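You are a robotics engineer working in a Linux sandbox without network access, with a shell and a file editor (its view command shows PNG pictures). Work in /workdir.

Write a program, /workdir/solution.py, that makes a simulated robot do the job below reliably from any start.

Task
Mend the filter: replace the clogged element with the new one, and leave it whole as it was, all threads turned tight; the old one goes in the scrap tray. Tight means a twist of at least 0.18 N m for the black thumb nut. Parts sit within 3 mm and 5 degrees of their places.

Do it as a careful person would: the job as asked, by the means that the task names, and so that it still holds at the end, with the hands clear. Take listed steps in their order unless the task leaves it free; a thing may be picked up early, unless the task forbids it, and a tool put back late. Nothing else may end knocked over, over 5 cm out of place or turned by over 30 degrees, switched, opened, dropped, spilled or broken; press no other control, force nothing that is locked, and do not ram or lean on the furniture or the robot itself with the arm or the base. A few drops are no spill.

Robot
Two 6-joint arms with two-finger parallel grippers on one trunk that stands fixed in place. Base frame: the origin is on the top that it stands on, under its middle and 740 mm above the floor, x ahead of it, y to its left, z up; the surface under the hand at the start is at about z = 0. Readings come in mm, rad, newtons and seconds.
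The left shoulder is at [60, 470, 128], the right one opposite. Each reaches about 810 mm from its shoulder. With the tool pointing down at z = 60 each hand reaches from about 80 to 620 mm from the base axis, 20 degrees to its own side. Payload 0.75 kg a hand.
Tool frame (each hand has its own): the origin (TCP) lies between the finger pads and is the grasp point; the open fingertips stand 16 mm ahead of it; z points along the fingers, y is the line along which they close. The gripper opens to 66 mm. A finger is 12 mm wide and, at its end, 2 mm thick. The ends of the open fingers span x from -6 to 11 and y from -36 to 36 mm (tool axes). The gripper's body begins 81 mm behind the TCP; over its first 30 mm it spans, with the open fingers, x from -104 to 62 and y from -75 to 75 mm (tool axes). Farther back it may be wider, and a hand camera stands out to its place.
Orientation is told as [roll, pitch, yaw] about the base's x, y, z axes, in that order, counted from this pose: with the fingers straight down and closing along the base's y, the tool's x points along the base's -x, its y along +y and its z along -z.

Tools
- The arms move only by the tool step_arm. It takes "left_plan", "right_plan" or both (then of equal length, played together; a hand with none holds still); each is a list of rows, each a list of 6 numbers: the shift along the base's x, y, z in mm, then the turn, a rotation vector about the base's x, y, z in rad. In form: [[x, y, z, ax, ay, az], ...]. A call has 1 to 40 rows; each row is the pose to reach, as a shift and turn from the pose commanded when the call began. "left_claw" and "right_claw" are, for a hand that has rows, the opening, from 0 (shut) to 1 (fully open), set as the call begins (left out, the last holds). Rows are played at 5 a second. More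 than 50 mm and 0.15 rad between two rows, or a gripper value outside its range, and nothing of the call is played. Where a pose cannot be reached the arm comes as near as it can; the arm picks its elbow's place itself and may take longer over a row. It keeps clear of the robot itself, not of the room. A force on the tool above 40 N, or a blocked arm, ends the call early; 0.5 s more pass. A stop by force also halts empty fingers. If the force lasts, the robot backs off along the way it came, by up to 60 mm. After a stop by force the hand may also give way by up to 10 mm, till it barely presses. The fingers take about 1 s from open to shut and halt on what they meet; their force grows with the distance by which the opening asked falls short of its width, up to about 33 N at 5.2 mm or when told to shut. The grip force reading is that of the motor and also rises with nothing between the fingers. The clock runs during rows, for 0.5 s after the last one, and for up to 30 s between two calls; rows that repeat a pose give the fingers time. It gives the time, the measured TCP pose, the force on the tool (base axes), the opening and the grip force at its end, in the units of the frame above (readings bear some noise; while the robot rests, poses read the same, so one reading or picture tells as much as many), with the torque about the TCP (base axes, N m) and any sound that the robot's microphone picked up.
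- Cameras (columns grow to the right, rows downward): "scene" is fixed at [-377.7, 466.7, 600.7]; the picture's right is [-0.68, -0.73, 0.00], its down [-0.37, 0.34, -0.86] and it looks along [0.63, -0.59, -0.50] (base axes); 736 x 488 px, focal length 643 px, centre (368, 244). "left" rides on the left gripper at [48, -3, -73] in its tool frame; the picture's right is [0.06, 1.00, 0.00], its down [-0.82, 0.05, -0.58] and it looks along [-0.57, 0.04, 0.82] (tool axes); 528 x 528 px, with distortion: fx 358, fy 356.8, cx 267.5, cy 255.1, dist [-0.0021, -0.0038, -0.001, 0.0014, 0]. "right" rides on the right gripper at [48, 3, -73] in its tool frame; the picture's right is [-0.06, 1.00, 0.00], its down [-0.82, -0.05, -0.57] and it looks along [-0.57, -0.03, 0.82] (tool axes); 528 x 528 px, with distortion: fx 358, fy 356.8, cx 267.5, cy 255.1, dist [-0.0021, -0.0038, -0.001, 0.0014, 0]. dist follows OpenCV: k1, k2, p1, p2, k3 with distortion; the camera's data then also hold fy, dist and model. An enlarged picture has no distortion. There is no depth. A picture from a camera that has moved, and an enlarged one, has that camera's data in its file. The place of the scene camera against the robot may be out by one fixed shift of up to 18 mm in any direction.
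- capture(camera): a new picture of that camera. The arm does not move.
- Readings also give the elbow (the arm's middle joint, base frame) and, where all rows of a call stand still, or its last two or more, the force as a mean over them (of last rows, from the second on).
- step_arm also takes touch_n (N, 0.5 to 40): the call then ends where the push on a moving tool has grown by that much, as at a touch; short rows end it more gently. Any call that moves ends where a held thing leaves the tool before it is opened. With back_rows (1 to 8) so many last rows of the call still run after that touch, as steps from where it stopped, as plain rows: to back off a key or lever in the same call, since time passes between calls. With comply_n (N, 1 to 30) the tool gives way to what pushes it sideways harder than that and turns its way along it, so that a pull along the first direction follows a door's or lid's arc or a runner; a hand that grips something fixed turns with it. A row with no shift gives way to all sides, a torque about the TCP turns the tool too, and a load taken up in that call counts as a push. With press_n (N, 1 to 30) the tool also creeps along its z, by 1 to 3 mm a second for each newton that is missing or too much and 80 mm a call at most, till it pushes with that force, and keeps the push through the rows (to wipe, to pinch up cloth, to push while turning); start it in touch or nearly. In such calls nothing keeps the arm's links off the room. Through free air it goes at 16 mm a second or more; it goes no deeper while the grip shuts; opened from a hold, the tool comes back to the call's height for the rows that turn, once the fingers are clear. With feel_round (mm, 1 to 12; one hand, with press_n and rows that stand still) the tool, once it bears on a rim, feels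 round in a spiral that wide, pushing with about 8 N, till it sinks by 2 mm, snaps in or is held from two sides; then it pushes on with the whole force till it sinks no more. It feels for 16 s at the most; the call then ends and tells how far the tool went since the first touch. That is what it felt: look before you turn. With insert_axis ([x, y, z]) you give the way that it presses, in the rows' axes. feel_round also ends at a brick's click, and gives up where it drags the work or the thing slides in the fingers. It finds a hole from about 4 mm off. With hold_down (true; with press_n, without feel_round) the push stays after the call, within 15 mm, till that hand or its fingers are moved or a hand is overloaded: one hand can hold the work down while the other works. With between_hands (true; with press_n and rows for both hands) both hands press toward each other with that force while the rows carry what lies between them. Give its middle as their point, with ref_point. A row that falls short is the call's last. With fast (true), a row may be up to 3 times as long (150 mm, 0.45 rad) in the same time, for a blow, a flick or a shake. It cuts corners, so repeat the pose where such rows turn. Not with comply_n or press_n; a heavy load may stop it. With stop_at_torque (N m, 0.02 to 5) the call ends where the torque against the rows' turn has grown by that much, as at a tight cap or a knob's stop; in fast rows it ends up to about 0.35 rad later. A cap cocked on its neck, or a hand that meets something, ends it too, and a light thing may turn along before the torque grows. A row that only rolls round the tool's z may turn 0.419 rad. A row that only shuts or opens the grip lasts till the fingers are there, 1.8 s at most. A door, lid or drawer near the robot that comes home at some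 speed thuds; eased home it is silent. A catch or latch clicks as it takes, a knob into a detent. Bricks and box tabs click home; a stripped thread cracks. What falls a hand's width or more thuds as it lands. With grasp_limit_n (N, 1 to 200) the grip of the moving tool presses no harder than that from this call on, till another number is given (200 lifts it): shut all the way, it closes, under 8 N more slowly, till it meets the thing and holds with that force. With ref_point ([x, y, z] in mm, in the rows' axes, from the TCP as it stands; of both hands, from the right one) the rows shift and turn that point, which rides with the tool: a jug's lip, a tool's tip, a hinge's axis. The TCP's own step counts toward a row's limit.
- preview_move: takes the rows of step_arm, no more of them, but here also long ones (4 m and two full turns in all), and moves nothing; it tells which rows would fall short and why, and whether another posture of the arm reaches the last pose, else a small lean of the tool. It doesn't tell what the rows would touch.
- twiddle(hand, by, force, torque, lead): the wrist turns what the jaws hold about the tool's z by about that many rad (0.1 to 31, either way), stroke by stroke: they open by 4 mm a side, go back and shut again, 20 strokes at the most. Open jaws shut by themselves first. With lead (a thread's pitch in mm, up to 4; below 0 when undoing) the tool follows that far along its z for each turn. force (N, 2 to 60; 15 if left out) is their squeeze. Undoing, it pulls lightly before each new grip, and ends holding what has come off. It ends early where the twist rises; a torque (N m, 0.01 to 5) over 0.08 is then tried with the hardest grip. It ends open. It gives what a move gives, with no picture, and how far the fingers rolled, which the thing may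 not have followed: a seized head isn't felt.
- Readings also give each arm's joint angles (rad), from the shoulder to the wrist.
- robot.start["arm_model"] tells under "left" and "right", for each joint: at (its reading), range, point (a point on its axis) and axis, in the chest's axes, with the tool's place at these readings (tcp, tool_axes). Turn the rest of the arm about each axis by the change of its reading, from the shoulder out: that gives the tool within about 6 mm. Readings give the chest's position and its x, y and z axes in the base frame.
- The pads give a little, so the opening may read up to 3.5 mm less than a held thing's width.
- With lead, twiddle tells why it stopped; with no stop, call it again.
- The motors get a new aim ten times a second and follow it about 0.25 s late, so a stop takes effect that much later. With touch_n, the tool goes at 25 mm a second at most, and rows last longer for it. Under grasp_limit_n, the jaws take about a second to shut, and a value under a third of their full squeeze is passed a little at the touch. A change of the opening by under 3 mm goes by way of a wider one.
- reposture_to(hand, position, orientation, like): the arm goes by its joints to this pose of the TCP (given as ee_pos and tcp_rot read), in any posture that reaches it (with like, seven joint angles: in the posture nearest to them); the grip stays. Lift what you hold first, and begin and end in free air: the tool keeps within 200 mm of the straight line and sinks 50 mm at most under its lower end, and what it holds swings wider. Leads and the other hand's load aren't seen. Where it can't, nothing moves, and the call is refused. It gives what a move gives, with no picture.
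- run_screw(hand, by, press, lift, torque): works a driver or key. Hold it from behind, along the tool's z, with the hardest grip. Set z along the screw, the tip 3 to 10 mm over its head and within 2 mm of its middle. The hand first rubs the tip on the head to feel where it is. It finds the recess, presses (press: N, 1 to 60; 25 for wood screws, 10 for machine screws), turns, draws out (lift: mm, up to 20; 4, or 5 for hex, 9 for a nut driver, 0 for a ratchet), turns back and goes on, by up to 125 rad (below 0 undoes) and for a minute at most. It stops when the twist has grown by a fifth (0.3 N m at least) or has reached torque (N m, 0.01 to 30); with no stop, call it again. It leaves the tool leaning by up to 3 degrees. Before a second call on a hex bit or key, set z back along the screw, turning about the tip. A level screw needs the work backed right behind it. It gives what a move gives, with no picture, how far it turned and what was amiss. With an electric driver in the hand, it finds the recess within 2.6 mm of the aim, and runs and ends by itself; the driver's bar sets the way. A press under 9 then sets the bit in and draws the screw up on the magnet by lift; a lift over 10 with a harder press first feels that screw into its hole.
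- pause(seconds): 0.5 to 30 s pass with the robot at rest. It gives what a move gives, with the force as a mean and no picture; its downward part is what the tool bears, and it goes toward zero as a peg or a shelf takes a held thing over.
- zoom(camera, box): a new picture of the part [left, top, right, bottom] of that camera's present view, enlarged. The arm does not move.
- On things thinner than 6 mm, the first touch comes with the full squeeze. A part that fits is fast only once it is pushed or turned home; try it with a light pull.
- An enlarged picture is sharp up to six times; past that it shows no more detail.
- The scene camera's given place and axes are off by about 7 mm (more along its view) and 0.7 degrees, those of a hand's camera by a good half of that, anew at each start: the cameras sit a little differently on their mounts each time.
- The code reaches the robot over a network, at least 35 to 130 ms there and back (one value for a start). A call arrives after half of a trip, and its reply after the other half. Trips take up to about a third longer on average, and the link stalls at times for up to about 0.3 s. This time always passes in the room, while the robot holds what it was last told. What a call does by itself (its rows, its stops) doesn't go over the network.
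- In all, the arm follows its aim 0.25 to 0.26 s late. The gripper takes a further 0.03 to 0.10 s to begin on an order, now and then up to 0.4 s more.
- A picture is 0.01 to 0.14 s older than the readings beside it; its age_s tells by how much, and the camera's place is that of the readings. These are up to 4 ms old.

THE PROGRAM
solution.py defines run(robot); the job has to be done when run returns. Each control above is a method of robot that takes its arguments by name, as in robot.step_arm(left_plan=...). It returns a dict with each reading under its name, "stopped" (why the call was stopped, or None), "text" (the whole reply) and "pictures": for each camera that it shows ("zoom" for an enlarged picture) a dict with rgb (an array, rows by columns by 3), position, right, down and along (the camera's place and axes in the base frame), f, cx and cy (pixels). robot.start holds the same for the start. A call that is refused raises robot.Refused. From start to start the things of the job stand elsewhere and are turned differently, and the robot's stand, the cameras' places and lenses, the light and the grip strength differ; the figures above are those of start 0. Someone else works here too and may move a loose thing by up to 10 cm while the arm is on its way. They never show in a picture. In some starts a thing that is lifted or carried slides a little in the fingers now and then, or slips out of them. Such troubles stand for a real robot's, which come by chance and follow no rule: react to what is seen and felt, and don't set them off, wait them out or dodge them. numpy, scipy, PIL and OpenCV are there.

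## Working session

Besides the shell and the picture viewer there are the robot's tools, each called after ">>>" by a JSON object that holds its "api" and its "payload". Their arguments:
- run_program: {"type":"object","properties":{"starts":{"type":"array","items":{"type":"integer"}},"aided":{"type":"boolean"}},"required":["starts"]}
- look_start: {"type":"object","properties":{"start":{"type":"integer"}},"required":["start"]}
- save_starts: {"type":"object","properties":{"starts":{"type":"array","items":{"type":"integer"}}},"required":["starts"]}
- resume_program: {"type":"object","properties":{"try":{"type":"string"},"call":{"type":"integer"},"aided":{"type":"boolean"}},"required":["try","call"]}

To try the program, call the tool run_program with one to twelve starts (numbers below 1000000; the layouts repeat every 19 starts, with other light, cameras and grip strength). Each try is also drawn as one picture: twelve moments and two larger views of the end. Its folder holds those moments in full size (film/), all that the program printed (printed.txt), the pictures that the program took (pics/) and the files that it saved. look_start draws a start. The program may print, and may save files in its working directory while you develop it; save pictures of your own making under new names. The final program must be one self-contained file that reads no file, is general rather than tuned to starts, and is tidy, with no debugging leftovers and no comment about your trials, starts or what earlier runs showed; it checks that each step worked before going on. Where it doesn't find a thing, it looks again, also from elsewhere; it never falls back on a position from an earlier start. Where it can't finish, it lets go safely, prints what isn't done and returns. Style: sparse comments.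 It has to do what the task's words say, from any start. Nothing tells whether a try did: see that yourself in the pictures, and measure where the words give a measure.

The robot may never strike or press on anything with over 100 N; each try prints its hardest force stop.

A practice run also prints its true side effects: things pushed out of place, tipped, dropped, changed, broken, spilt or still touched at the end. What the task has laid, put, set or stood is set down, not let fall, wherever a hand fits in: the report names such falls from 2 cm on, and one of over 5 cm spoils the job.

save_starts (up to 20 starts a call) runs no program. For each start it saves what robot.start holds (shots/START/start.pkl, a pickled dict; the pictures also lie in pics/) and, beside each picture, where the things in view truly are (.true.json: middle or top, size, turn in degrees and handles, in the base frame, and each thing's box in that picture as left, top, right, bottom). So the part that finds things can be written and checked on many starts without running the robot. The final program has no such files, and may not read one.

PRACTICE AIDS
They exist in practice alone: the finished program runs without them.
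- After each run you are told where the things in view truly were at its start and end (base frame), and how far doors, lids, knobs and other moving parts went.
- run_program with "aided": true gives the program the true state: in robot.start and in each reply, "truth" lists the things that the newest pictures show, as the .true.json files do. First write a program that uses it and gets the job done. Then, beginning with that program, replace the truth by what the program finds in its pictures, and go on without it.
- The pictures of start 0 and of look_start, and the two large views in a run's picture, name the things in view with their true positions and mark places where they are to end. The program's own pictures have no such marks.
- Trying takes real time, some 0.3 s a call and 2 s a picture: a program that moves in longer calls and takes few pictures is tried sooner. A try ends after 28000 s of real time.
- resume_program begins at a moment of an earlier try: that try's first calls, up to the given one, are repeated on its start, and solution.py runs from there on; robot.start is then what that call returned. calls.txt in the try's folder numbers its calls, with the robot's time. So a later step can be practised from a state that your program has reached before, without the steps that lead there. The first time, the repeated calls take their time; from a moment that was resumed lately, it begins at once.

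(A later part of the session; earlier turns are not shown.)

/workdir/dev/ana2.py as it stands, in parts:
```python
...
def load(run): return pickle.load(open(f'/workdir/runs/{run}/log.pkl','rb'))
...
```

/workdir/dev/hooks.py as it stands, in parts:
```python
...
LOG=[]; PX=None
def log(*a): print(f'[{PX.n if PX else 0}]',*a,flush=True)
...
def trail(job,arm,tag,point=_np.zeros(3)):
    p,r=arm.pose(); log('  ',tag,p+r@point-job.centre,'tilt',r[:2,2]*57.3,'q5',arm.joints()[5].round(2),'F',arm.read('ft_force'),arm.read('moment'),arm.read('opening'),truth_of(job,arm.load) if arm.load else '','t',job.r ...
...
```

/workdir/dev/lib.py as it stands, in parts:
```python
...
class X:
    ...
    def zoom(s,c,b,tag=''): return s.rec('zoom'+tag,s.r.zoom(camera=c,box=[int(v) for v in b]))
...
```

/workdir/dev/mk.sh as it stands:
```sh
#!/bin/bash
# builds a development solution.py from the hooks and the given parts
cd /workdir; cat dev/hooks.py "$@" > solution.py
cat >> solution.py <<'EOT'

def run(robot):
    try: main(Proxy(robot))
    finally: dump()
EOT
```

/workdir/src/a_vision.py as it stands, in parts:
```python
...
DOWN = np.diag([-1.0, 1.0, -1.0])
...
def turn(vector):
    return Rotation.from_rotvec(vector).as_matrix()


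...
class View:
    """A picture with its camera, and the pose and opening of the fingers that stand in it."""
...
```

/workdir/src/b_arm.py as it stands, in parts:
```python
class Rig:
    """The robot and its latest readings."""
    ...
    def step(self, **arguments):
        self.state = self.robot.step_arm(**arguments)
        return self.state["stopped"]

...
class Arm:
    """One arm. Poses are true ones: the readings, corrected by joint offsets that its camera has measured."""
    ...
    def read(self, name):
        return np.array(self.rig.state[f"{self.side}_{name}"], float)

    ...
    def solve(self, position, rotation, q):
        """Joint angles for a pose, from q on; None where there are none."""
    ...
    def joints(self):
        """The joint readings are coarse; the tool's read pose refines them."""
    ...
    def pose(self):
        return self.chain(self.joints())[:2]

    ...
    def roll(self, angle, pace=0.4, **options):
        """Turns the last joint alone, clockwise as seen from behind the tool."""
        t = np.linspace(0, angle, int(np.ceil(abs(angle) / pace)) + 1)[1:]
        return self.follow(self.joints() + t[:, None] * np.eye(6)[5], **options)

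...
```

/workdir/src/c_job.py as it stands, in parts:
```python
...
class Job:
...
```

```bash
cd /workdir && cut -c1-260 runs/012_start0/printed.txt | grep -v settle
```

```text
[2] mount left [-1.25 -1.49 -1.36] 1.0
[4] mount right [ 1.33  4.26 -4.91] 0.98
[6] nut? [216.81 -20.56 135.  ] 1.0
[8]    mark thumb nut [-0.35  0.36 -0.02] 0.84
[8]    filter 5 [-2.73  4.48 -2.93] [-2.8  -3.05  2.61] 0.02
[8] filter at [209.38 -11.96  -0.  ] 2.609800059680334
[10]    spy new element [ 269.93 -203.36   57.45] 0.97 0.94 [('T', [258.0, -204.0, 28.0], 0, 82.0)]
[20]    mark thumb nut [-0.43  0.26  0.51] 0.83
[20]    filter 5 [0.47 0.18 0.34] [-0.15  0.16  0.02] 0.04
[33] grasp thumb nut 28.5
[33]    gripped [  1.85  -2.64 136.29] tilt [ 0.34 -0.45] q5 2.53 F [ 1.5  4.2 -0.6] [-0.19  0.12  0.01] 28.5 [('T', [205.0, -10.0, 125.0], 0, -98.0)] t 44.3
[34]    turned [  0.61  -0.69 137.32] tilt [ 1.11 -1.12] q5 -2.65 F [ 3.  11.3  5.4] [-0.35  0.03 -0.04] 28.0 [('T', [205.0, -10.0, 126.0], 0, -167.0)] t 47.5
[42] grasp thumb nut 27.9
[42]    gripped [  1.4   -1.41 134.82] tilt [0.26 0.33] q5 2.59 F [ 3.6 13.6  0.3] [-0.29  0.22 -0.04] 27.9 [('T', [205.0, -10.0, 126.0], 0, -168.0)] t 58.5
[43]    turned [  0.51  -0.77 135.97] tilt [ 1.05 -0.68] q5 -2.6 F [ 2.3 14.1  2. ] [-0.39 -0.02 -0.07] 27.9 [('T', [205.0, -10.0, 127.0], 0, 129.0)] t 61.8
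[49] grasp thumb nut 27.9
[49]    gripped [  1.27  -0.79 136.9 ] tilt [-0.25 -0.03] q5 2.59 F [2.4 5.9 0.4] [-0.09 -0.24  0.01] 27.9 [('T', [205.0, -10.0, 127.0], 0, 129.0)] t 71.0
[50]    turned [  1.08  -0.46 138.26] tilt [ 0.61 -1.07] q5 -2.6 F [ 3.9 15.3  3.2] [-0.32  0.01 -0.03] 27.9 [('T', [205.0, -10.0, 128.0], 0, 67.0)] t 74.1
[54] grasp thumb nut 28.2
[54]    gripped [  1.58  -1.32 138.06] tilt [-0.04 -0.58] q5 2.59 F [2.9 9.1 0. ] [-0.3   0.17  0.02] 28.2 [('T', [205.0, -10.0, 128.0], 0, 67.0)] t 81.5
[55]    turned [  0.28  -0.55 139.46] tilt [ 0.98 -1.19] q5 -2.59 F [ 4.3 13.9  3.6] [-0.32 -0.01 -0.04] 28.0 [('T', [205.0, -10.0, 129.0], 0, 7.0)] t 84.6
[60] grasp thumb nut 28.4
[60]    gripped [  1.37  -0.68 139.91] tilt [-0.08  0.15] q5 2.58 F [ 4.  12.9 -0.2] [-0.32  0.05 -0.03] 28.4 [('T', [205.0, -10.0, 129.0], 0, 8.0)] t 92.7
[61]    turned [  1.03  -0.27 141.08] tilt [ 1.38 -0.93] q5 -2.6 F [ 4.1 15.1  2.5] [-0.34 -0.08 -0.08] 28.3 [('T', [205.0, -10.0, 130.0], 0, -53.0)] t 96.0
[65] grasp thumb nut 28.3
[65]    gripped [  1.3   -0.95 139.41] tilt [-0.09 -0.38] q5 2.58 F [ 2.1  7.2 -0.6] [-0.13 -0.18 -0.02] 28.3 [('T', [205.0, -10.0, 130.0], 0, -53.0)] t 103.4
[66]    turned [  1.    -0.4  140.53] tilt [ 0.74 -1.41] q5 -2.6 F [ 2.6 15.   2.9] [-0.34 -0.08 -0.03] 28.0 [('T', [205.0, -10.0, 130.0], 0, -113.0)] t 106.6
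[71] grasp thumb nut 28.2
[71]    gripped [  1.61  -0.97 139.52] tilt [-0.38 -0.33] q5 2.59 F [ 4.  12.3  1.7] [-0.32  0.14 -0.04] 28.2 [('T', [205.0, -10.0, 130.0], 0, -114.0)] t 114.8
[72]    turned [  0.9   -0.5  141.04] tilt [ 0.71 -1.47] q5 -2.58 F [ 3.  11.6  3.7] [-0.31 -0.05 -0.04] 27.9 [('T', [205.0, -10.0, 131.0], 0, -173.0)] t 118.0
[73] >> step_arm {'touch_n': 12} -> stopped in row 5 (right hand): the force on the tool changed by as much as was asked; the commanded pose now lies on the row's line, as far along as the tool got ["stopped in row 5 (right hand): the force on the tool changed
[73]    pulled stopped in row 5 (right hand): the force on the tool changed by as much as was asked; the commanded pose now lies on the row's line, as far along as the tool got [  0.87  -0.59 141.03] tilt [ 0.74 -1.34] q5 -2.59 F [2.9 6.3 6.6] [-0.41  0.02 -0.
[79] grasp thumb nut 28.5
[79]    gripped [  1.58  -1.66 140.09] tilt [-0.31 -0.14] q5 2.59 F [ 3.2  9.2 -0.4] [-0.18 -0.15  0.  ] 28.5 [('T', [205.0, -10.0, 131.0], 0, -175.0)] t 128.6
[80]    turned [  1.37  -0.   140.45] tilt [ 0.54 -0.9 ] q5 -2.56 F [ 2.7 12.3  1. ] [ 0.04  0.04 -0.35] 27.7 [('T', [205.0, -10.0, 132.0], 0, 127.0)] t 131.8
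[81] >> step_arm {'touch_n': 12} -> stopped in row 4 (right hand): the force on the tool changed by as much as was asked; the commanded pose now lies on the row's line, as far along as the tool got ["stopped in row 4 (right hand): the force on the tool changed
[81]    pulled stopped in row 4 (right hand): the force on the tool changed by as much as was asked; the commanded pose now lies on the row's line, as far along as the tool got [  1.87   0.59 142.75] tilt [ 0.56 -0.72] q5 -2.58 F [2.2 4.7 2.9] [-0.22  0.14  0.
[92] grasp thumb nut 28.1
[92]    gripped [  1.32  -0.59 140.76] tilt [-0.06  0.24] q5 2.59 F [ 1.7  3.1 -0.3] [0.09 0.07 0.05] 28.1 [('T', [205.0, -10.0, 132.0], 0, 127.0)] t 147.1
[93]    turned [  6.39   3.13 140.68] tilt [ 1.56 -0.15] q5 -2.55 F [ 6.3 19.3 -0.9] [-0.15  0.03 -0.49] 28.0 [('T', [205.0, -10.0, 132.0], 0, 37.0)] t 150.2
[94]    pulled None [  1.35   2.11 152.92] tilt [ 1.16 -0.65] q5 -2.6 F [ 0.5  1.5 -4.4] [ 0.22 -0.12  0.01] 27.6 [('T', [200.0, -12.0, 144.0], 1, 41.0)] t 152.4
[95]    spot [ 165. -140.    0.] 55.1419413859206 18.474515248037815
[99]    load thumb nut [0.97 0.04 0.17] [-1.82  0.44] 0.59 world [ 162.85 -140.51   42.16] [('T', [166.0, -136.0, 44.0], 1, 177.0)]
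[101] >> step_arm {'touch_n': 8} -> stopped in row 9 (right hand): the force on the tool changed by as much as was asked; the commanded pose now lies on the row's line, as far along as the tool got ["stopped in row 9 (right hand): the force on the tool changed
[101]    down stopped in row 9 (right hand): the force on the tool changed by as much as was asked; the commanded pose now lies on the row's line, as far along as the tool got [-1.64 -3.09 -0.78]
[107]    pinpoint bowl [ -0.19  -0.63 117.81] 0.88 [('T', [205.0, -10.0, 80.0], 0, -89.0)]
[110]    pinpoint bowl [ -0.38  -0.98 117.45] 0.94 [('T', [205.0, -10.0, 80.0], 0, -89.0)]
[116] grasp bowl 56.4
[117]    spot [ 100. -220.    0.] 56.35281374238569 65.78531189200154
[120]    load bowl [  3.39  -0.19 -11.67] [ 0.13 -0.23] 0.99 world [  99.28 -222.16   70.91] [('T', [96.0, -217.0, 74.0], 1, -86.0)]
[122] >> step_arm {'touch_n': 8} -> stopped in row 10 (right hand): the force on the tool changed by as much as was asked; the commanded pose now lies on the row's line, as far along as the tool got ["stopped in row 10 (right hand): the force on the tool chang
[122]    down stopped in row 10 (right hand): the force on the tool changed by as much as was asked; the commanded pose now lies on the row's line, as far along as the tool got [-0.53 -1.67 -1.93]
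[127]    tray [177.5 142.5  28. ] 0.38 [[161.0, 153.0, 4.0], None]
[130]    mark clogged element [-5.44  1.28  0.04] 0.93
[130]    filter 3 [-10.16  -7.87   0.51] [-1.31 -3.01 -5.89] 0.0
[133]    pinpoint clogged element [ -1.08   0.61 107.37] 0.88 [('T', [205.0, -10.0, 79.0], 0, -90.0)]
[136]    pinpoint clogged element [ -1.06   0.18 107.41] 0.91 [('T', [205.0, -10.0, 79.0], 0, -90.0)]
[143] grasp clogged element 38.7
[148]    tray [164.72 140.83  28.  ] 0.51 [[161.0, 153.0, 4.0], None]
[150]    load clogged element [ 3.9  -1.59 -9.84] [-1.4   0.19] 0.95 world [162.7  143.7   64.71] [('T', [163.0, 148.0, 63.0], 2, -90.0)]
[152] >> step_arm {'touch_n': 8} -> stopped in row 8 (left hand): the force on the tool changed by as much as was asked; the commanded pose now lies on the row's line, as far along as the tool got ["stopped in row 8 (left hand): the force on the tool changed b
[152]    down stopped in row 8 (left hand): the force on the tool changed by as much as was asked; the commanded pose now lies on the row's line, as far along as the tool got [-1.93  2.78  1.01]
[157]    spy new element [ 259.19 -208.34   54.63] 1.0 0.95 [('T', [258.0, -204.0, 28.0], 0, 82.0)]
[159]    spy new element [ 258.12 -208.29   54.5 ] 0.95 1.0 [('T', [258.0, -204.0, 28.0], 0, 82.0)]
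[162]    spy new element [ 257.83 -208.43   55.29] 0.95 0.98 [('T', [258.0, -204.0, 28.0], 0, 82.0)]
[168] grasp new element 38.9
[172]    filter 4 [ 0.32 -0.19  0.18] [-0.02 -0.01  0.03] 0.04
[173]    load new element [  3.55  -0.06 -10.6 ] [0.07 0.11] 0.98 world [212.45 -10.72 167.18] [('T', [208.0, -9.0, 167.0], 1, 77.0)]
[176]    aimed [ -0.19  -0.04 125.89] tilt [-0.16 -0.63] q5 1.21 F [ 4.  14.2  2.8] [-0.11 -0.04 -0.01] 38.9 [('T', [205.0, -10.0, 154.0], 1, 76.0)] t 289.1
[177]    entered None [ -0.61  -1.55 114.74] tilt [-0.11 -0.2 ] q5 1.2 F [ 4.3 13.7  2.8] [-0.16  0.03 -0.06] 38.9 [('T', [204.0, -11.0, 143.0], 0, 77.0)] t 291.4
[178] >> step_arm {'touch_n': 14} -> stopped in row 26 (right hand): the force on the tool changed by as much as was asked; the commanded pose now lies on the row's line, as far along as the tool got ["stopped in row 26 (right hand): the force on the tool chan
[178]    seated stopped in row 26 (right hand): the force on the tool changed by as much as was asked; the commanded pose now lies on the row's line, as far along as the tool got [-0.43 -2.   52.29] tilt [-0.08  0.52] q5 1.2 F [-2.6 -5.6 -3.2] [ 0.43 -0.04 -0.
[181]    pinpoint new element [ -0.87  -1.49 106.91] 0.94 [('T', [205.0, -11.0, 79.0], 0, 78.0)]
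[188]    spy bowl [ 108.44 -216.08   74.5 ] 0.78 0.97 [('T', [96.0, -217.0, 36.0], 0, -86.0)]
[199]    spy bowl [ 116.54 -284.41   70.34] 0.68 0.97 [('T', [109.0, -287.0, 36.0], 0, -87.0)]
Traceback (most recent call last):
  File "solution.py", line 1013, in run
    try: main(Proxy(robot))
         ~~~~^^^^^^^^^^^^^^
  File "solution.py", line 1009, in main
    job.prepare(); job.take_off_nut(); job.take_off_bowl(); job.scrap_old(); job.fit(job.new); job.fit(job.bowl); job.fit(job.nut)
                                                                                               ~~~~~~~^^^^^^^^^^
  File "solution.py", line 1004, in fit
    self.pick(self.right, part)
    ~~~~~~~~~^^^^^^^^^^^^^^^^^^
  File "solution.py", line 788, in pick
    rotation = self.best_rotation(arm, [grip, grip + UP * 60], part)
  File "solution.py", line 780, in best_rotation
    raise Trouble(f"a place is out of the {arm.side} arm's reach")
<run_path>.Trouble: a place is out of the right arm's reach
```

View /workdir/runs/012_start0/film.png

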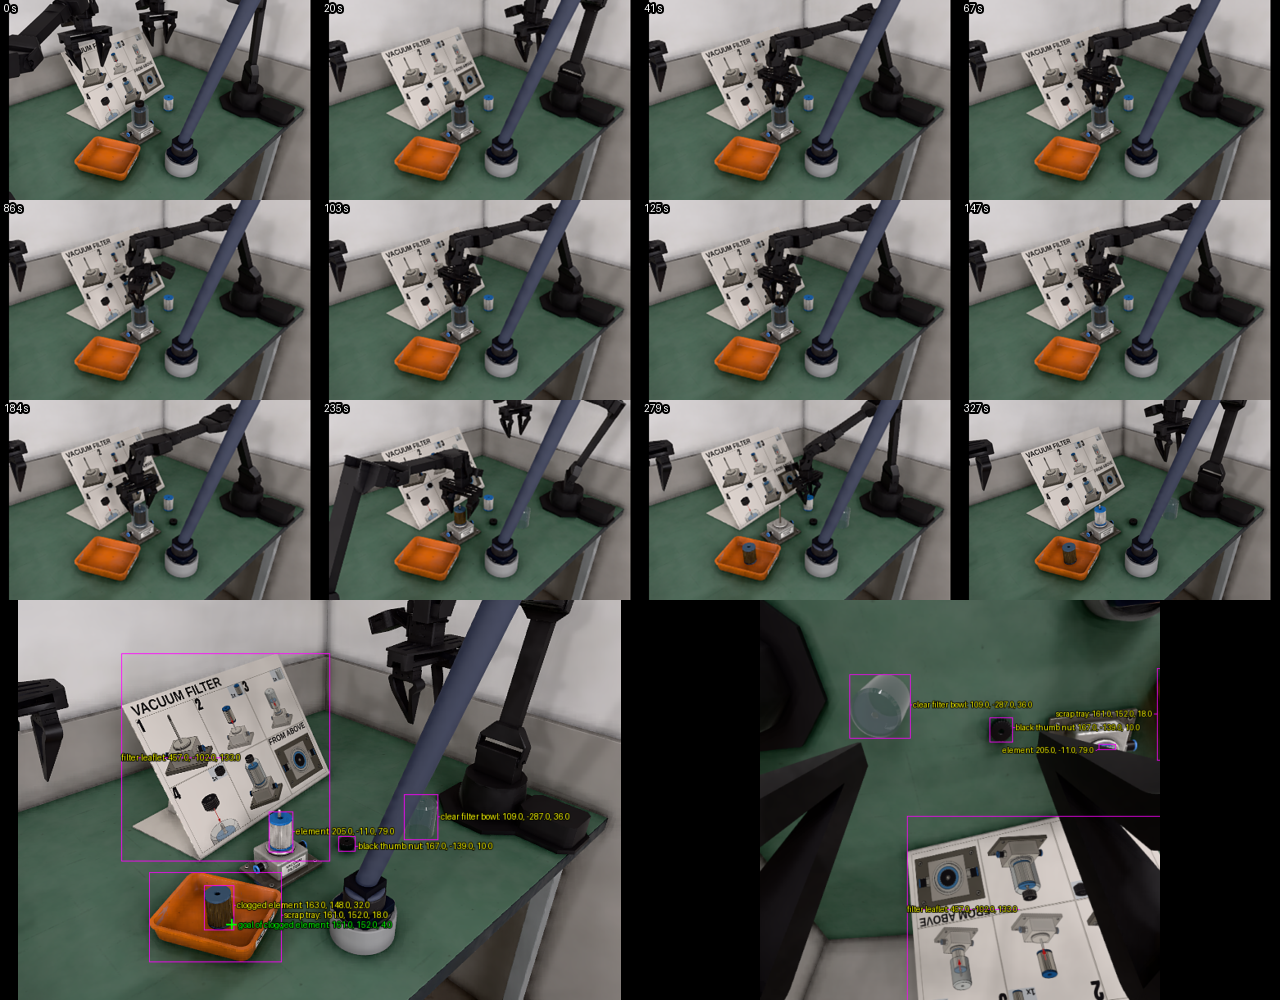

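```bash
cd /workdir && cat >> dev/hooks.py <<'E'
def snap(job,tag):
    import copy
    st=dict(job={k:v for k,v in job.__dict__.items() if k not in('rig','table','right','left','nut','bowl','old','new','parts')},table=job.table.state,
      parts=[dict(top=p.top,axis=p.axis,fitted=p.fitted) for p in job.parts],
      arms=[dict({k:v for k,v in a.__dict__.items() if k not in('rig','eye','load')},eye=a.eye and a.eye.__dict__,load=a.load and job.parts.index(a.load)) for a in(job.right,job.left)])
    LOG.append(('snap',dict(n=PX.n,tag=tag,st=copy.deepcopy(st)))); log('=== stage',tag)
def restore(job,run,n):
    st=[k for t,k in _pk.load(open(f'/workdir/runs/{run}/log.pkl','rb')) if t=='snap' and k['n']==n][-1]['st']
    job.__dict__.update(st['job']); job.table.state=st['table']
    for p,d in zip(job.parts,st['parts']): p.__dict__.update(d)
    for a,d in zip((job.right,job.left),st['arms']):
        e,l=d.pop('eye'),d.pop('load'); a.__dict__.update(d); a.load=None if l is None else job.parts[l]
        a.eye=e and View(e['picture'],e['position'],e['axes'])
    PX.n=n
E
cat > dev/e5.py <<'E'
def main(robot):
    import os; print(os.getcwd(), os.path.exists('/workdir/runs'))
    job=Job(robot); arm=job.right; job.centre=arm.pose()[0]*[1,1,0]; arm.load=job.nut
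    for i in range(13):
        arm.roll(-0.4); robot.zoom(camera='right',box=[220,200,320,300]); trail(job,arm,'r')
    for i in range(8):
        p,r=arm.pose(); robot.rs=job.rig.step(right_plan=[[0,0,1.0,0,0,0]]); robot.zoom(camera='right',box=[220,200,320,300]); trail(job,arm,'up')
E
dev/mk.sh src/a_vision.py src/b_arm.py src/c_job.py dev/e5.py; sed -n 76,83p runs/012_start0/calls.txt | cut -c1-200
```

```text
76 125.0 s step_arm
77 126.1 s step_arm
78 127.0 s step_arm
79 128.6 s step_arm
80 131.8 s step_arm
81 133.1 s step_arm
82 134.5 s step_arm
83 137.8 s step_arm
```

>>> {"api": "resume_program", "payload": {"try": "012_start0", "call": 79, "aided": true}}

```text
start 0: the program ran to its end; ended at 146 s after 42 calls; force stops 0; side effects: vf nut is still touched; picture: runs/013_start0/film.png
truly, at the start (base frame, mm): element middle [258.0, -204.0, 28.0], turned 82.0 degrees; clear filter bowl middle [205.0, -10.0, 80.0], turned -90.0 degrees; black thumb nut middle [205.0, -10.0, 126.0], turned -90.0 degrees; clogged element middle [205.0, -10.0, 79.0], turned -90.0 degrees; scrap tray top [161.0, 153.0, 4.0], turned -62.0 degrees; filter leaflet middle [457.0, -102.0, 133.0], turned -79.0 degrees; scrap tray middle [161.0, 153.0, 18.0], turned -62.0 degrees
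truly, at the end (base frame, mm): element middle [258.0, -204.0, 28.0], turned 82.0 degrees; clear filter bowl middle [205.0, -10.0, 80.0], turned -89.0 degrees; black thumb nut middle [205.0, -11.0, 148.0], turned 126.0 degrees; clogged element middle [205.0, -10.0, 79.0], turned -90.0 degrees; scrap tray top [161.0, 153.0, 4.0], turned -62.0 degrees; scrap tray middle [161.0, 153.0, 18.0], turned -62.0 degrees; filter leaflet middle [457.0, -102.0, 133.0], turned -79.0 degrees
8.0)] t 132.8
[12]    r [ -0.93  -1.07 144.13] tilt [-0.66 -2.41] q5 0.16 F [-2.9 -9.  -3.4] [ 0.2  -0.15 -0.01] 28.4 [('T', [203.0, -13.0, 137.0], 3, -35.0)] t 133.6
[14]    r [ -1.94  -1.11 145.52] tilt [-1.32 -2.33] q5 -0.24 F [-2.7 -9.2 -3. ] [ 0.21 -0.15  0.  ] 28.4 [('T', [203.0, -14.0, 139.0], 5, -12.0)] t 134.4
[16]    r [ -1.69  -1.37 146.88] tilt [-1.86 -2.41] q5 -0.64 F [ -4.  -11.4  -3.8] [ 0.19 -0.14  0.01] 28.4 [('T', [203.0, -14.0, 140.0], 6, 11.0)] t 135.2
[18]    r [ -1.23  -1.49 146.7 ] tilt [-2.47 -2.23] q5 -1.05 F [-1.  -2.1  0.7] [-0.23  0.01  0.02] 28.4 [('T', [204.0, -13.0, 140.0], 7, 34.0)] t 136.2
[20]    r [ -0.69  -1.6  146.26] tilt [-2.8  -2.18] q5 -1.46 F [-2.9 -7.7 -2. ] [ 0.08 -0.14 -0.02] 28.4 [('T', [205.0, -13.0, 140.0], 8, 57.0)] t 137.0
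[22]    r [ -1.42  -1.86 146.56] tilt [-3.11 -2.23] q5 -1.86 F [-2.6 -6.9 -1.5] [ 0.14 -0.13  0.07] 28.4 [('T', [205.0, -13.0, 140.0], 9, 80.0)] t 137.8
[24]    r [ -1.8   -1.45 147.09] tilt [-3.37 -2.27] q5 -2.26 F [-2.1 -6.  -2.3] [ 0.09 -0.07  0.02] 28.4 [('T', [204.0, -12.0, 140.0], 9, 103.0)] t 138.6
[26]    r [ -0.98  -1.94 146.47] tilt [-3.62 -2.42] q5 -2.66 F [ -4.3 -10.5  -2.8] [ 0.18 -0.07  0.  ] 28.4 [('T', [205.0, -12.0, 140.0], 9, 126.0)] t 139.4
[28]    up [ -0.92  -1.62 147.03] tilt [-3.7  -2.38] q5 -2.66 F [ -4.3 -10.3  -3.5] [ 0.19 -0.1  -0.05] 28.4 [('T', [205.0, -11.0, 140.0], 9, 126.0)] t 140.2
[30]    up [ -1.    -1.97 147.1 ] tilt [-3.72 -2.46] q5 -2.66 F [-4.3 -9.2 -3.2] [ 0.19 -0.07  0.03] 28.4 [('T', [205.0, -12.0, 140.0], 10, 126.0)] t 141.0
[32]    up [ -1.09  -1.51 148.85] tilt [-3.72 -2.42] q5 -2.66 F [ -4.9 -10.   -3.1] [ 0.21 -0.08 -0.03] 28.4 [('T', [205.0, -11.0, 142.0], 9, 126.0)] t 141.8
[34]    up [ -1.1   -1.72 148.93] tilt [-3.73 -2.47] q5 -2.66 F [-3.6 -7.5 -3.1] [ 0.22 -0.1  -0.02] 28.4 [('T', [205.0, -11.0, 142.0], 10, 126.0)] t 142.7
[36]    up [ -1.1   -1.64 149.03] tilt [-3.72 -2.45] q5 -2.66 F [-2.7 -8.  -3.3] [ 0.23 -0.1  -0.04] 28.4 [('T', [205.0, -11.0, 142.0], 9, 126.0)] t 143.5
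[38]    up [ -1.01  -1.9  150.44] tilt [-3.77 -2.56] q5 -2.66 F [-2.6 -9.9 -4.5] [ 0.23 -0.08 -0.01] 28.4 [('T', [205.0, -12.0, 144.0], 10, 126.0)] t 144.4
[40]    up [ -1.02  -1.54 151.68] tilt [-3.75 -2.52] q5 -2.66 F [-2.9 -9.  -4.8] [ 0.21 -0.06 -0.04] 28.4 [('T', [205.0, -11.0, 145.0], 10, 126.0)] t 145.2
[42]    up [ -0.71  -0.81 154.16] tilt [-3.71 -2.41] q5 -2.66 F [ -3.7 -10.3  -3.8] [ 0.22 -0.09  0.02] 28.4 [('T', [205.0, -11.0, 148.0], 9, 126.0)] t 146.0
```

```bash
cd /workdir && head -8 runs/013_start0/printed.txt | cut -c1-200; python - <<'E'
import pickle,numpy as np
np.set_printoptions(suppress=True,linewidth=200,precision=3)
L=pickle.load(open('/workdir/runs/013_start0/log.pkl','rb'))
for t,k in L[:16]:
    if t=='step_arm': r=k['res']; print(k['n'],np.array(k['args']['right_plan']),r['right_ee_pos'],r['right_joint angles'])
L=pickle.load(open('/workdir/runs/012_start0/log.pkl','rb'))
for t,k in L:
    if t=='step_arm' and 65<=k['n']<=94: r=k['res']; print(k['n'],np.array(k['args']['right_plan'][-1]),len(k['args']['right_plan']),r['right_ee_pos'],r['right_joint angles'],r['right_ft_force'],r['right_moment'])
E
```

```text
/workdir/runs/013_start0 True
[2]    r [  0.51   0.12 138.42] tilt [ 2.28 -2.59] q5 2.2 F [ 1.5  5.5 -1.1] [-0.09 -0.24 -0.02] 28.5 [('T', [205.0, -10.0, 131.0], 0, -152.0)] t 129.3
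[4]    r [  0.91   0.26 138.71] tilt [ 1.93 -2.38] q5 1.8 F [ 0.8  3.4 -4.3] [-0.32 -0.12 -0.05] 28.5 [('T', [205.0, -10.0, 131.0], 0, -129.0)] t 130.3
[6]    r [  1.19   0.7  138.71] tilt [ 1.26 -2.04] q5 1.39 F [-0.1 -0.7 -8.3] [ 0.02 -0.29 -0.07] 28.5 [('T', [205.0, -10.0, 131.0], 0, -105.0)] t 131.2
[8]    r [  0.13  -0.94 140.9 ] tilt [ 0.47 -2.52] q5 0.98 F [-2.7 -6.8 -2.9] [ 0.18 -0.12  0.03] 28.4 [('T', [203.0, -13.0, 134.0], 1, -81.0)] t 132.0
[10]    r [ -1.73  -0.65 143.71] tilt [-0.07 -2.53] q5 0.58 F [-1.6 -3.9 -0.9] [-0.12 -0.05 -0.01] 28.4 [('T', [202.0, -13.0, 137.0], 1, -58.0)] t 132.8
[12]    r [ -0.93  -1.07 144.13] tilt [-0.66 -2.41] q5 0.16 F [-2.9 -9.  -3.4] [ 0.2  -0.15 -0.01] 28.4 [('T', [203.0, -13.0, 137.0], 3, -35.0)] t 133.6
[14]    r [ -1.94  -1.11 145.52] tilt [-1.32 -2.33] q5 -0.24 F [-2.7 -9.2 -3. ] [ 0.21 -0.15  0.  ] 28.4 [('T', [203.0, -14.0, 139.0], 5, -12.0)] t 134.4
1 [[ 0.037  0.018  0.001 -0.02   0.02   0.4  ]] [212.1, -12.5, 138.4] [1.271, 0.473, 0.0, 1.197, -0.051, 1.501, 2.203]
3 [[ 0.027  0.031 -0.    -0.016  0.018  0.401]] [212.5, -12.3, 138.7] [1.267, 0.473, 0.0, 1.197, -0.044, 1.501, 1.798]
5 [[ 0.013  0.039 -0.001 -0.013  0.017  0.401]] [212.8, -11.9, 138.7] [1.262, 0.473, 0.0, 1.196, -0.031, 1.499, 1.391]
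7 [[-0.004  0.041 -0.002 -0.009  0.015  0.402]] [211.7, -13.5, 140.9] [1.258, 0.475, 0.0, 1.187, -0.021, 1.52, 0.983]
9 [[-0.019  0.036 -0.002 -0.003  0.019  0.402]] [209.8, -13.3, 143.7] [1.258, 0.475, 0.0, 1.176, -0.012, 1.532, 0.576]
11 [[-0.032  0.025 -0.001  0.001  0.019  0.402]] [210.7, -13.6, 144.1] [1.253, 0.475, 0.0, 1.175, -0.002, 1.536, 0.164]
13 [[-0.04   0.011 -0.     0.005  0.018  0.402]] [209.7, -13.6, 145.5] [1.25, 0.475, 0.0, 1.171, 0.009, 1.543, -0.237]
15 [[-0.041 -0.005  0.001  0.009  0.018  0.401]] [209.9, -14.0, 146.9] [1.246, 0.478, 0.0, 1.162, 0.017, 1.552, -0.644]
65 [0. 0. 0. 0. 0. 0.] 3 [211.3, -11.9, 138.1] [1.279, 0.478, 0.0, 1.192, -0.066, 1.506, 2.604] [2.1, 7.2, -0.6] [-0.13, -0.18, -0.02]
66 [-0.102  0.028 -0.007  0.059 -0.049 -1.08 ] 13 [211.0, -11.3, 139.5] [1.288, 0.489, 0.0, 1.171, -0.086, 1.529, -2.576] [2.6, 15.0, 2.9] [-0.34, -0.08, -0.03]
67 [0. 0. 0. 0. 0. 0.] 3 [210.6, -12.1, 138.0] [1.288, 0.487, 0.0, 1.178, -0.086, 1.527, -2.587] [2.9, 11.6, 1.2] [-0.22, -0.02, -0.05]
68 [ 0.101 -0.029  0.009 -0.076  0.066  1.071] 14 [211.0, -12.3, 138.5] [1.278, 0.496, 0.0, 1.161, -0.063, 1.546, 2.606] [1.8, 7.6, 0.7] [-0.08, 0.06, -0.02]
69 [-0.631  0.404  0.239  0.02  -0.008  0.002] 2 [211.5, -12.5, 138.1] [1.279, 0.483, 0.0, 1.183, -0.068, 1.52, 2.613] [4.0, 14.1, 1.8] [-0.25, 0.15, 0.01]
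70 [-1.067  0.488 -0.081  0.002  0.005 -0.   ] 2 [210.4, -11.6, 138.2] [1.279, 0.48, 0.0, 1.189, -0.063, 1.511, 2.613] [4.3, 11.9, 1.3] [-0.24, 0.0, 0.0]
71 [0. 0. 0. 0. 0. 0.] 3 [211.6, -11.9, 138.1] [1.276, 0.478, 0.0, 1.19, -0.061, 1.508, 2.613] [4.0, 12.3, 1.7] [-0.32, 0.14, -0.04]
72 [-0.101  0.03  -0.007  0.055 -0.048 -1.081] 13 [210.9, -11.4, 140.0] [1.288, 0.489, 0.0, 1.169, -0.086, 1.532, -2.562] [3.0, 11.6, 3.7] [-0.31, -0.05, -0.04]
73 [ 0.421  1.426 14.966  0.008 -0.002 -0.003] 8 [210.9, -11.4, 140.0] [1.288, 0.487, 0.0, 1.173, -0.086, 1.529, -2.567] [2.9, 6.3, 6.6] [-0.41, 0.02, -0.04]
74 [0. 0. 0. 0. 0. 0.] 3 [211.0, -9.5, 137.3] [1.288, 0.487, 0.0, 1.182, -0.082, 1.51, -2.573] [3.1, 8.5, 1.6] [-0.19, -0.02, 0.0]
75 [ 0.102 -0.03   0.009 -0.081  0.046  1.085] 13 [210.1, -10.1, 140.3] [1.286, 0.487, 0.0, 1.171, -0.075, 1.525, 2.604] [2.6, 7.1, 2.7] [-0.24, 0.0, 0.0]
76 [ 0.026 -1.913  0.113 -0.01  -0.    -0.   ] 2 [210.0, -11.5, 138.7] [1.285, 0.487, 0.0, 1.178, -0.075, 1.525, 2.608] [2.5, 8.6, 1.3] [0.05, 0.03, 0.02]
77 [ 0.755 -1.554 -0.878  0.01   0.007  0.001] 2 [211.0, -13.5, 133.1] [1.283, 0.485, 0.0, 1.196, -0.073, 1.511, 2.609] [3.5, 13.1, 2.9] [-0.26, -0.01, 0.01]
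78 [-0.552  1.323  5.438  0.019  0.001  0.007] 2 [209.8, -12.1, 138.6] [1.281, 0.475, 0.0, 1.197, -0.063, 1.503, 2.608] [3.6, 12.3, 1.1] [-0.26, -0.03, -0.06]
79 [0. 0. 0. 0. 0. 0.] 3 [211.6, -12.6, 138.7] [1.276, 0.473, 0.0, 1.197, -0.061, 1.503, 2.606] [3.2, 9.2, -0.4] [-0.18, -0.15, 0.0]
80 [-0.101  0.029 -0.006  0.058 -0.04  -1.079] 13 [211.4, -10.8, 139.3] [1.285, 0.485, 0.0, 1.178, -0.08, 1.52, -2.543] [2.7, 12.3, 1.0] [0.04, 0.04, -0.35]
81 [ 0.438  1.44  14.981  0.008 -0.002 -0.003] 8 [211.9, -10.3, 141.6] [1.285, 0.485, 0.0, 1.171, -0.079, 1.524, -2.555] [2.2, 4.7, 2.9] [-0.22, 0.14, 0.0]
82 [0. 0. 0. 0. 0. 0.] 3 [211.7, -10.7, 140.6] [1.285, 0.483, 0.0, 1.175, -0.079, 1.52, -2.555] [2.4, 6.6, 2.4] [-0.27, 0.08, -0.01]
83 [ 0.103 -0.032  0.009 -0.077  0.049  1.103] 13 [210.2, -10.8, 140.3] [1.285, 0.485, 0.0, 1.175, -0.073, 1.524, 2.613] [-1.3, -4.4, -0.4] [0.07, -0.06, -0.03]
84 [-0.063 -1.307  0.059 -0.007  0.    -0.   ] 2 [210.2, -10.9, 140.3] [1.285, 0.485, 0.0, 1.175, -0.073, 1.524, 2.616] [0.1, 2.6, 0.1] [0.1, -0.04, 0.01]
85 [ 0.052 -0.863  0.046 -0.004 -0.    -0.   ] 2 [210.3, -13.0, 140.9] [1.285, 0.485, 0.0, 1.173, -0.077, 1.536, 2.616] [-1.7, -6.2, -2.1] [0.21, 0.0, 0.0]
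86 [-0.426 -0.658 -2.727  0.01   0.006  0.002] 2 [210.5, -13.0, 137.1] [1.283, 0.485, 0.0, 1.185, -0.072, 1.524, 2.615] [1.9, 6.9, 2.7] [-0.22, 0.0, -0.06]
87 [-0.167  1.025  2.603  0.017  0.     0.004] 2 [209.6, -11.6, 134.1] [1.283, 0.483, 0.0, 1.196, -0.066, 1.504, 2.615] [3.2, 12.0, 0.9] [-0.24, 0.01, 0.01]
88 [ 0.663  0.119  5.046  0.012 -0.003  0.003] 2 [210.7, -11.5, 138.0] [1.279, 0.473, 0.0, 1.201, -0.063, 1.496, 2.606] [3.4, 12.7, 3.3] [-0.26, 0.0, -0.02]
89 [-0.724  0.086  2.05  -0.002 -0.001  0.   ] 2 [210.7, -13.7, 138.5] [1.279, 0.473, 0.0, 1.201, -0.065, 1.506, 2.606] [-0.3, -0.3, -4.6] [0.24, -0.03, 0.02]
90 [-0.379  1.539  1.407  0.006 -0.002  0.   ] 2 [211.1, -13.7, 138.9] [1.279, 0.471, 0.0, 1.201, -0.066, 1.506, 2.606] [0.4, 2.6, -2.7] [-0.12, 0.1, 0.01]
91 [-0.789  1.62  -0.1    0.008  0.004 -0.   ] 2 [210.8, -12.2, 138.8] [1.279, 0.471, 0.0, 1.199, -0.065, 1.501, 2.606] [0.9, 4.3, -1.9] [-0.21, -0.01, -0.02]
92 [0. 0. 0. 0. 0. 0.] 3 [211.3, -11.5, 139.4] [1.278, 0.471, 0.0, 1.199, -0.063, 1.496, 2.606] [1.7, 3.1, -0.3] [0.09, 0.07, 0.05]
93 [-0.101  0.029 -0.007  0.062 -0.033 -1.079] 13 [216.3, -7.7, 139.6] [1.283, 0.489, 0.0, 1.171, -0.093, 1.504, -2.527] [6.3, 19.3, -0.9] [-0.15, 0.03, -0.49]
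94 [ 0.441  1.421 15.01   0.008 -0.002 -0.003] 8 [211.3, -8.7, 151.9] [1.29, 0.483, 0.0, 1.14, -0.089, 1.553, -2.58] [0.5, 1.5, -4.4] [0.22, -0.12, 0.01]
```

```bash
cd /workdir && cat > dev/slack.py <<'E'
exec(open('/workdir/dev/ana2.py').read()); exec(open('/workdir/src/b_arm.py').read())
np.set_printoptions(precision=1)
class R: pass
def mk(start):
    r=R(); r.start=pickle.load(open(f'/workdir/shots/{start}/start.pkl','rb')); return Rig(r)
def rd(st,side): return np.array(st[side+'_ee_pos']),Rotation.from_euler('xyz',st[side+'_tcp_rot']).as_matrix()@DOWN
def series(run,start,side):
    rig=mk(start); arm=Arm(rig,side); p,r=rd(rig.state,side); out=[]; q0=arm.joints()
    for t,k in load(run):
        if t!='step_arm' or side+'_plan' not in k['args']: continue
        row=np.array(k['args'][side+'_plan'][-1]); rig.state=k['res']
        p=p+row[:3]; r=turn(row[3:])@r; q=arm.joints()
        if k['res']['stopped']: p,r=rd(rig.state,side)
        qc=arm.solve(p,r,q); out.append((k['n'],q,qc,q-q0,bool(k['res']['stopped']),p-rd(rig.state,side)[0],k['res'][side+'_ft_force'],k['res'][side+'_moment'],len(k['args'][side+'_plan']))); q0=q
    return out
if __name__=='__main__':
  for n,q,qc,dq,st,dp,F,M,m in series(sys.argv[1],int(sys.argv[2]),sys.argv[3])[:int(sys.argv[4])]:
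    f=lambda v:' '.join(f'{x:7.1f}' for x in v)
    print(f'{n:3d} {m:2d} slack',f((qc-q)*1e3),'| dq',f(dq*1e3),'| dp',f(dp),'STOP' if st else '')
E
python dev/slack.py 012_start0 0 right 68
```

```text
  3 11 slack     3.3    -5.5    15.7    -3.9    -4.8     5.5 | dq  -332.8  -478.2   477.3     3.2   -22.6  -330.0 | dp    -1.8    -1.1    -3.4 
  5 19 slack     2.6     3.4    -7.3     2.6     3.1     2.5 | dq   636.6   883.2 -1051.2    -3.2   193.7   641.8 | dp    -1.3     1.3     0.5 
  7  5 slack    -0.1   -12.1   -10.7     5.8     1.5     2.1 | dq    65.1   -59.4   337.6    -2.5  -284.3    60.0 | dp    -0.8     0.9     8.9 
  9  5 slack    -5.3     7.8   -13.5     0.6     6.4     2.3 | dq   -30.1    80.7  -391.6   -60.3   325.0   -38.9 | dp     2.5    -0.0     0.0 
 11  7 slack    -1.4   -23.9    14.0     9.3    -7.7     6.6 | dq   229.7  -155.9   245.6   -14.2   -87.8   232.1 | dp    -1.6    -3.4     6.4 
 13 10 slack    -4.4   -11.1    16.8    13.0   -12.7    -0.2 | dq   128.7  -581.3   700.1     5.3  -131.5   132.8 | dp    -1.3    -1.6    -2.0 
 15  8 slack    -4.6    12.9    -8.8     6.9    -5.5    -2.9 | dq  -448.9    80.6   -52.0    14.2   -13.4  -447.9 | dp     1.9     3.9    -1.5 
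 17  9 slack     2.2    -5.6    14.8    -4.4    -0.5     5.2 | dq  -511.2  -161.7   127.7     5.6    11.7  -512.0 | dp    -2.3    -1.9    -2.8 
 19 21 slack    -1.7    12.8   -25.9     6.6    13.3     3.5 | dq   679.1   787.5  -630.6   -17.9  -118.6   630.0 | dp     0.3     2.8     1.4 
 21  3 slack    -6.5    -7.5     2.9     9.6    -3.8    -3.1 | dq     0.0    -1.7    70.6     2.2   -86.7     2.0 | dp     1.1    -0.5     2.6 
 22  5 slack    -5.5    12.4    -6.9     5.4     1.7    -8.0 | dq    -4.0    11.4    90.5     7.0   -91.5    -0.0 | dp     1.8     0.6    -4.0 
 23  4 slack   -30.6     2.6     8.8    10.1     1.8    31.4 | dq    26.1     2.9    -4.4    -7.1   -13.5  1351.0 | dp    11.5    -6.3    -3.9 
 24  2 slack   -24.7   -21.2    15.9    14.4   -15.0    -7.7 | dq   -32.5    -1.2     1.2    -1.7    27.4    10.1 | dp     8.2    -3.9     5.2 
 25  2 slack   -18.3   -19.4     4.8    20.9   -15.9   -12.0 | dq    -0.7    -7.7    12.7    -3.3   -11.0   -21.0 | dp     4.9     0.2     7.5 
 26  2 slack   -10.3   -19.3    -2.8    22.0   -17.8   -14.7 | dq    -1.8    -0.0    -0.2     5.1    -2.2    -8.1 | dp     1.7     3.6     9.8 
 27  2 slack    -7.7   -19.6    -6.8    21.7   -17.2   -13.0 | dq     4.8     0.4    -3.8     2.7    -3.1    -7.0 | dp     0.7     4.7    11.2 
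 28  2 slack    -7.2   -18.9    -0.1    21.2   -16.7   -13.4 | dq     2.8    -0.6   -11.9     0.5     1.5     0.0 | dp     0.2     3.2     8.9 
 29  2 slack    -9.5   -19.2     9.4    22.0   -18.7   -14.0 | dq     3.2     0.1    -0.5    -1.3    -0.5     0.0 | dp     0.6     1.1     6.2 
 30  2 slack   -11.9   -18.2    10.9    22.8   -18.4   -14.2 | dq    -0.0    -1.0     4.5    -0.0    -1.0    -0.1 | dp     1.4     0.4     5.3 
 31  2 slack   -12.0   -18.1    10.6    17.1   -14.1   -14.2 | dq     0.1    -0.1     0.2     0.0     0.2     0.0 | dp     2.3    -0.6     5.4 
 32  2 slack   -10.1   -18.1    10.4    19.1   -18.8   -12.3 | dq    -1.9    -0.0     0.1    -6.0     7.0    -1.9 | dp     1.3     0.7     5.3 
 33  3 slack    -9.0   -17.8    10.1    20.6   -19.5   -10.3 | dq    -1.1    -0.3     0.3    -1.4     0.7    -2.0 | dp     0.5     1.1     5.2 
 34 13 slack    -7.6   -32.8    38.9     8.6   -45.7   -10.5 | dq    10.6    10.3   -19.9   -17.1    16.7 -5186.9 | dp     1.8    -0.8     4.0 
 35  3 slack    -5.6   -32.4    37.6     8.7   -45.4    -0.5 | dq    -2.0    -0.3     1.4    -0.1    -0.3   -10.0 | dp     0.9    -0.3     4.2 
 36 14 slack    -9.4   -21.9    18.9    19.5   -29.1    -4.2 | dq    -5.5     6.0    -9.1    11.8    15.9  5255.0 | dp     0.9     0.9     4.5 
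 37  2 slack   -11.6   -26.1    13.0    23.6   -22.5   -11.5 | dq    -2.3    -5.1    23.8     8.8   -31.9     2.9 | dp     1.2     0.9     8.4 
 38  2 slack   -11.2   -31.8    17.8    27.2   -28.4   -16.0 | dq    -0.1    -2.4     3.9     0.1    -0.3    -0.0 | dp     0.3     1.1     9.6 
 39  2 slack   -10.7   -29.6    13.0    20.3   -26.4   -12.5 | dq    -0.2    -8.5     4.7    10.7    -6.6    -8.0 | dp     1.5     1.5    10.2 
 40  2 slack   -11.0   -29.0    11.5    17.9   -21.9   -12.8 | dq     0.3    -0.6     1.6    -1.6   -10.2     0.1 | dp     2.1     0.7    10.5 
 41  2 slack   -10.5   -25.6     5.9    14.6   -16.0   -12.7 | dq    -0.5    -3.4     5.5    -0.3    -2.5    -0.0 | dp     2.4     0.7    10.4 
 42  3 slack    -9.6   -24.7     4.9    21.3   -14.8   -12.6 | dq    -0.9    -0.9     1.0    -6.7    -1.2    -0.0 | dp     0.8     1.3    10.2 
 43 13 slack    -6.1   -38.3    31.9     7.7   -44.7    -8.5 | dq    10.0    10.2   -20.2   -19.4    22.8 -5189.1 | dp     1.5     0.6     8.8 
 44  3 slack    -6.0   -37.0    30.3     6.5   -42.9    -4.7 | dq    -0.1    -1.3     1.6     1.2    -1.8    -3.8 | dp     1.7     0.6     8.7 
 45 14 slack    -9.5   -29.8    13.3    17.5   -21.0     2.1 | dq   -10.4    14.7   -19.9    23.1    20.9  5181.8 | dp     1.2     0.4    10.1 
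 46  2 slack    -8.0   -34.0    21.9    16.1   -27.7    -3.9 | dq     0.1    -8.7     7.2    -0.1    -9.1     7.0 | dp     0.6    -0.2     9.7 
 47  2 slack    -7.9   -27.7    13.1    18.2   -20.1    -5.8 | dq    -0.1    -6.3     8.8     2.0    -1.6     2.0 | dp     0.3     0.4     9.3 
 48  2 slack    -7.9   -27.0    11.0    18.9   -20.4    -5.9 | dq     0.0    -0.7     2.2     0.1    -5.5     0.0 | dp     0.4     1.1     9.5 
 49  3 slack    -6.4   -26.8    10.1    19.1   -15.4    -6.0 | dq    -1.5    -0.2     0.9    -0.2    -5.0     0.1 | dp    -0.6     0.6     9.7 
 50 13 slack    -3.0   -39.5    36.3     9.8   -44.4   -10.7 | dq     8.9     9.9   -20.4   -20.7    23.1 -5180.3 | dp    -0.5     0.2     8.1 
 51  3 slack    -2.6   -37.5    28.2     8.0   -41.7    -3.9 | dq    -0.4    -2.0     8.0     1.8    -2.8    -6.8 | dp    -0.0     1.3     9.5 
 52 14 slack    -9.8   -28.6    10.2    20.5   -18.9    -3.2 | dq    -4.9    13.1   -18.7    16.9    19.7  5186.9 | dp     0.9     0.8    10.4 
 53  2 slack   -10.0   -32.2    18.2    22.0   -26.4    -4.1 | dq    -0.0   -12.4    13.7    -2.8   -19.0     0.1 | dp     0.6     0.4     9.8 
 54  3 slack    -8.1   -27.5    10.9    23.8   -19.4    -9.1 | dq    -1.9    -4.7     7.3    -1.8    -7.0     5.1 | dp    -0.5     1.1     9.7 
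 55 13 slack    -4.8   -36.2    30.9     8.6   -40.4   -13.4 | dq    11.5     4.3   -11.4   -20.9    11.9 -5178.0 | dp     0.7     0.3     8.1 
 56  3 slack    -3.9   -34.9    26.5     6.9   -39.5    -4.5 | dq    -0.9    -1.3     4.4     1.7    -0.9    -8.9 | dp     0.8     1.2     8.7 
 57 13 slack    -9.4   -29.0    16.9    18.9   -26.2     0.3 | dq    -6.4    15.3   -25.7    17.2    27.4  5177.9 | dp     1.0     0.6     8.7 
 58  2 slack   -11.2   -35.4    19.3    23.2   -25.4    -8.3 | dq    -3.2    -9.8    25.5     1.5   -33.5     4.1 | dp     0.7    -0.1    11.0 
 59  2 slack    -9.7   -31.2    18.2    22.5   -23.6    -8.4 | dq     0.8   -15.4    12.8     3.3   -13.5    -4.9 | dp     0.2     0.0     9.3 
 60  3 slack    -6.7   -30.4    17.7    20.5   -21.7    -8.2 | dq    -3.0    -0.7     0.6     2.1    -1.9    -0.2 | dp    -0.9     0.0     9.1 
 61 13 slack    -4.0   -40.2    38.8    12.1   -44.4    -7.2 | dq    13.6     8.3   -17.0   -31.1    19.1 -5181.9 | dp    -0.7    -0.5     7.6 
 62  3 slack    -3.4   -38.2    36.8     5.4   -47.5    -3.3 | dq    -0.5    -2.0     2.0     6.7     3.1    -3.9 | dp     0.6     0.3     7.3 
 63 14 slack    -9.9   -28.8    15.4    18.6   -22.7     0.8 | dq    -6.8    11.8   -14.1    19.1    16.1  5185.8 | dp     1.1     0.2     9.0 
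 64  2 slack   -12.2   -31.2    18.7    21.0   -23.8    -7.1 | dq    -3.4    -8.9    16.9     2.2   -23.4     3.1 | dp     1.6    -0.7     9.2 
 65  3 slack   -10.5   -27.9    14.2    20.7   -19.6    -7.0 | dq    -1.7    -3.3     4.5     0.3    -4.2    -0.1 | dp     1.0    -0.1     9.0 
 66 13 slack    -5.8   -41.9    41.8     7.4   -49.2   -10.8 | dq     9.0    10.8   -21.1   -20.1    23.0 -5179.9 | dp     1.2    -0.6     7.5 
 67  3 slack    -6.0   -40.8    35.1     7.1   -46.6    -0.0 | dq     0.2    -1.1     6.7     0.3    -2.7   -10.8 | dp     1.6     0.2     9.0 
 68 14 slack    -8.9   -28.6    16.8    16.1   -25.1    -0.5 | dq   -10.1     8.9   -17.0    22.8    19.1  5192.9 | dp     1.3     0.3     8.6 
 69  2 slack    -7.8   -31.7    19.6    19.6   -29.8    -6.1 | dq     1.0   -12.9    22.3    -5.1   -25.8     6.8 | dp     0.1     1.0     9.2 
 70  2 slack    -8.3   -28.0    14.2    20.3   -21.5    -6.2 | dq     0.5    -3.7     5.5     5.2    -9.2     0.1 | dp     0.2     0.5     9.0 
 71  3 slack    -5.0   -26.9    12.4    18.3   -18.8    -6.1 | dq    -3.3    -1.1     1.8     2.0    -2.7    -0.0 | dp    -1.0     0.8     9.1 
 72 13 slack    -3.7   -40.1    39.8    11.4   -49.2   -15.6 | dq    11.9    10.1   -21.3   -25.1    24.1 -5174.9 | dp    -0.4     0.4     7.2 
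 73  8 slack    -0.8     0.4    -0.8     1.8     0.7    -1.1 | dq    -0.0    -2.1     3.3     0.1    -3.5    -5.0 | dp     0.0     0.0     0.0 STOP
 74  3 slack    -0.2     0.4    -9.4    -1.7    19.8     5.1 | dq    -0.5    -0.1     8.7     3.5   -19.2    -6.1 | dp    -0.1    -1.9     2.7 
 75 13 slack    10.6   -11.1    20.9   -32.0   -17.7    33.9 | dq    -1.4     0.0   -10.4     7.3    15.3  5177.0 | dp     0.9    -1.3    -0.3 
 76  2 slack    11.3   -10.6    14.5   -34.9    -8.4    29.6 | dq    -0.7    -0.5     6.4     0.2    -0.2     4.1 | dp     1.0    -1.8     1.4 
 77  2 slack     8.8   -21.0    15.2   -27.4   -11.8    22.4 | dq    -3.6    -0.3    19.0     1.3   -14.0     1.1 | dp     0.8    -1.4     6.1 
 78  2 slack     9.4   -20.9    14.9   -31.9   -11.8    16.2 | dq    -1.2   -12.0     0.8    10.3    -7.1    -1.1 | dp     1.4    -1.5     6.1 
 79  3 slack    14.2   -20.3    14.6   -34.1   -11.3    18.1 | dq    -4.8    -0.6     0.3     2.2    -0.5    -1.9 | dp    -0.4    -1.0     6.0 
```

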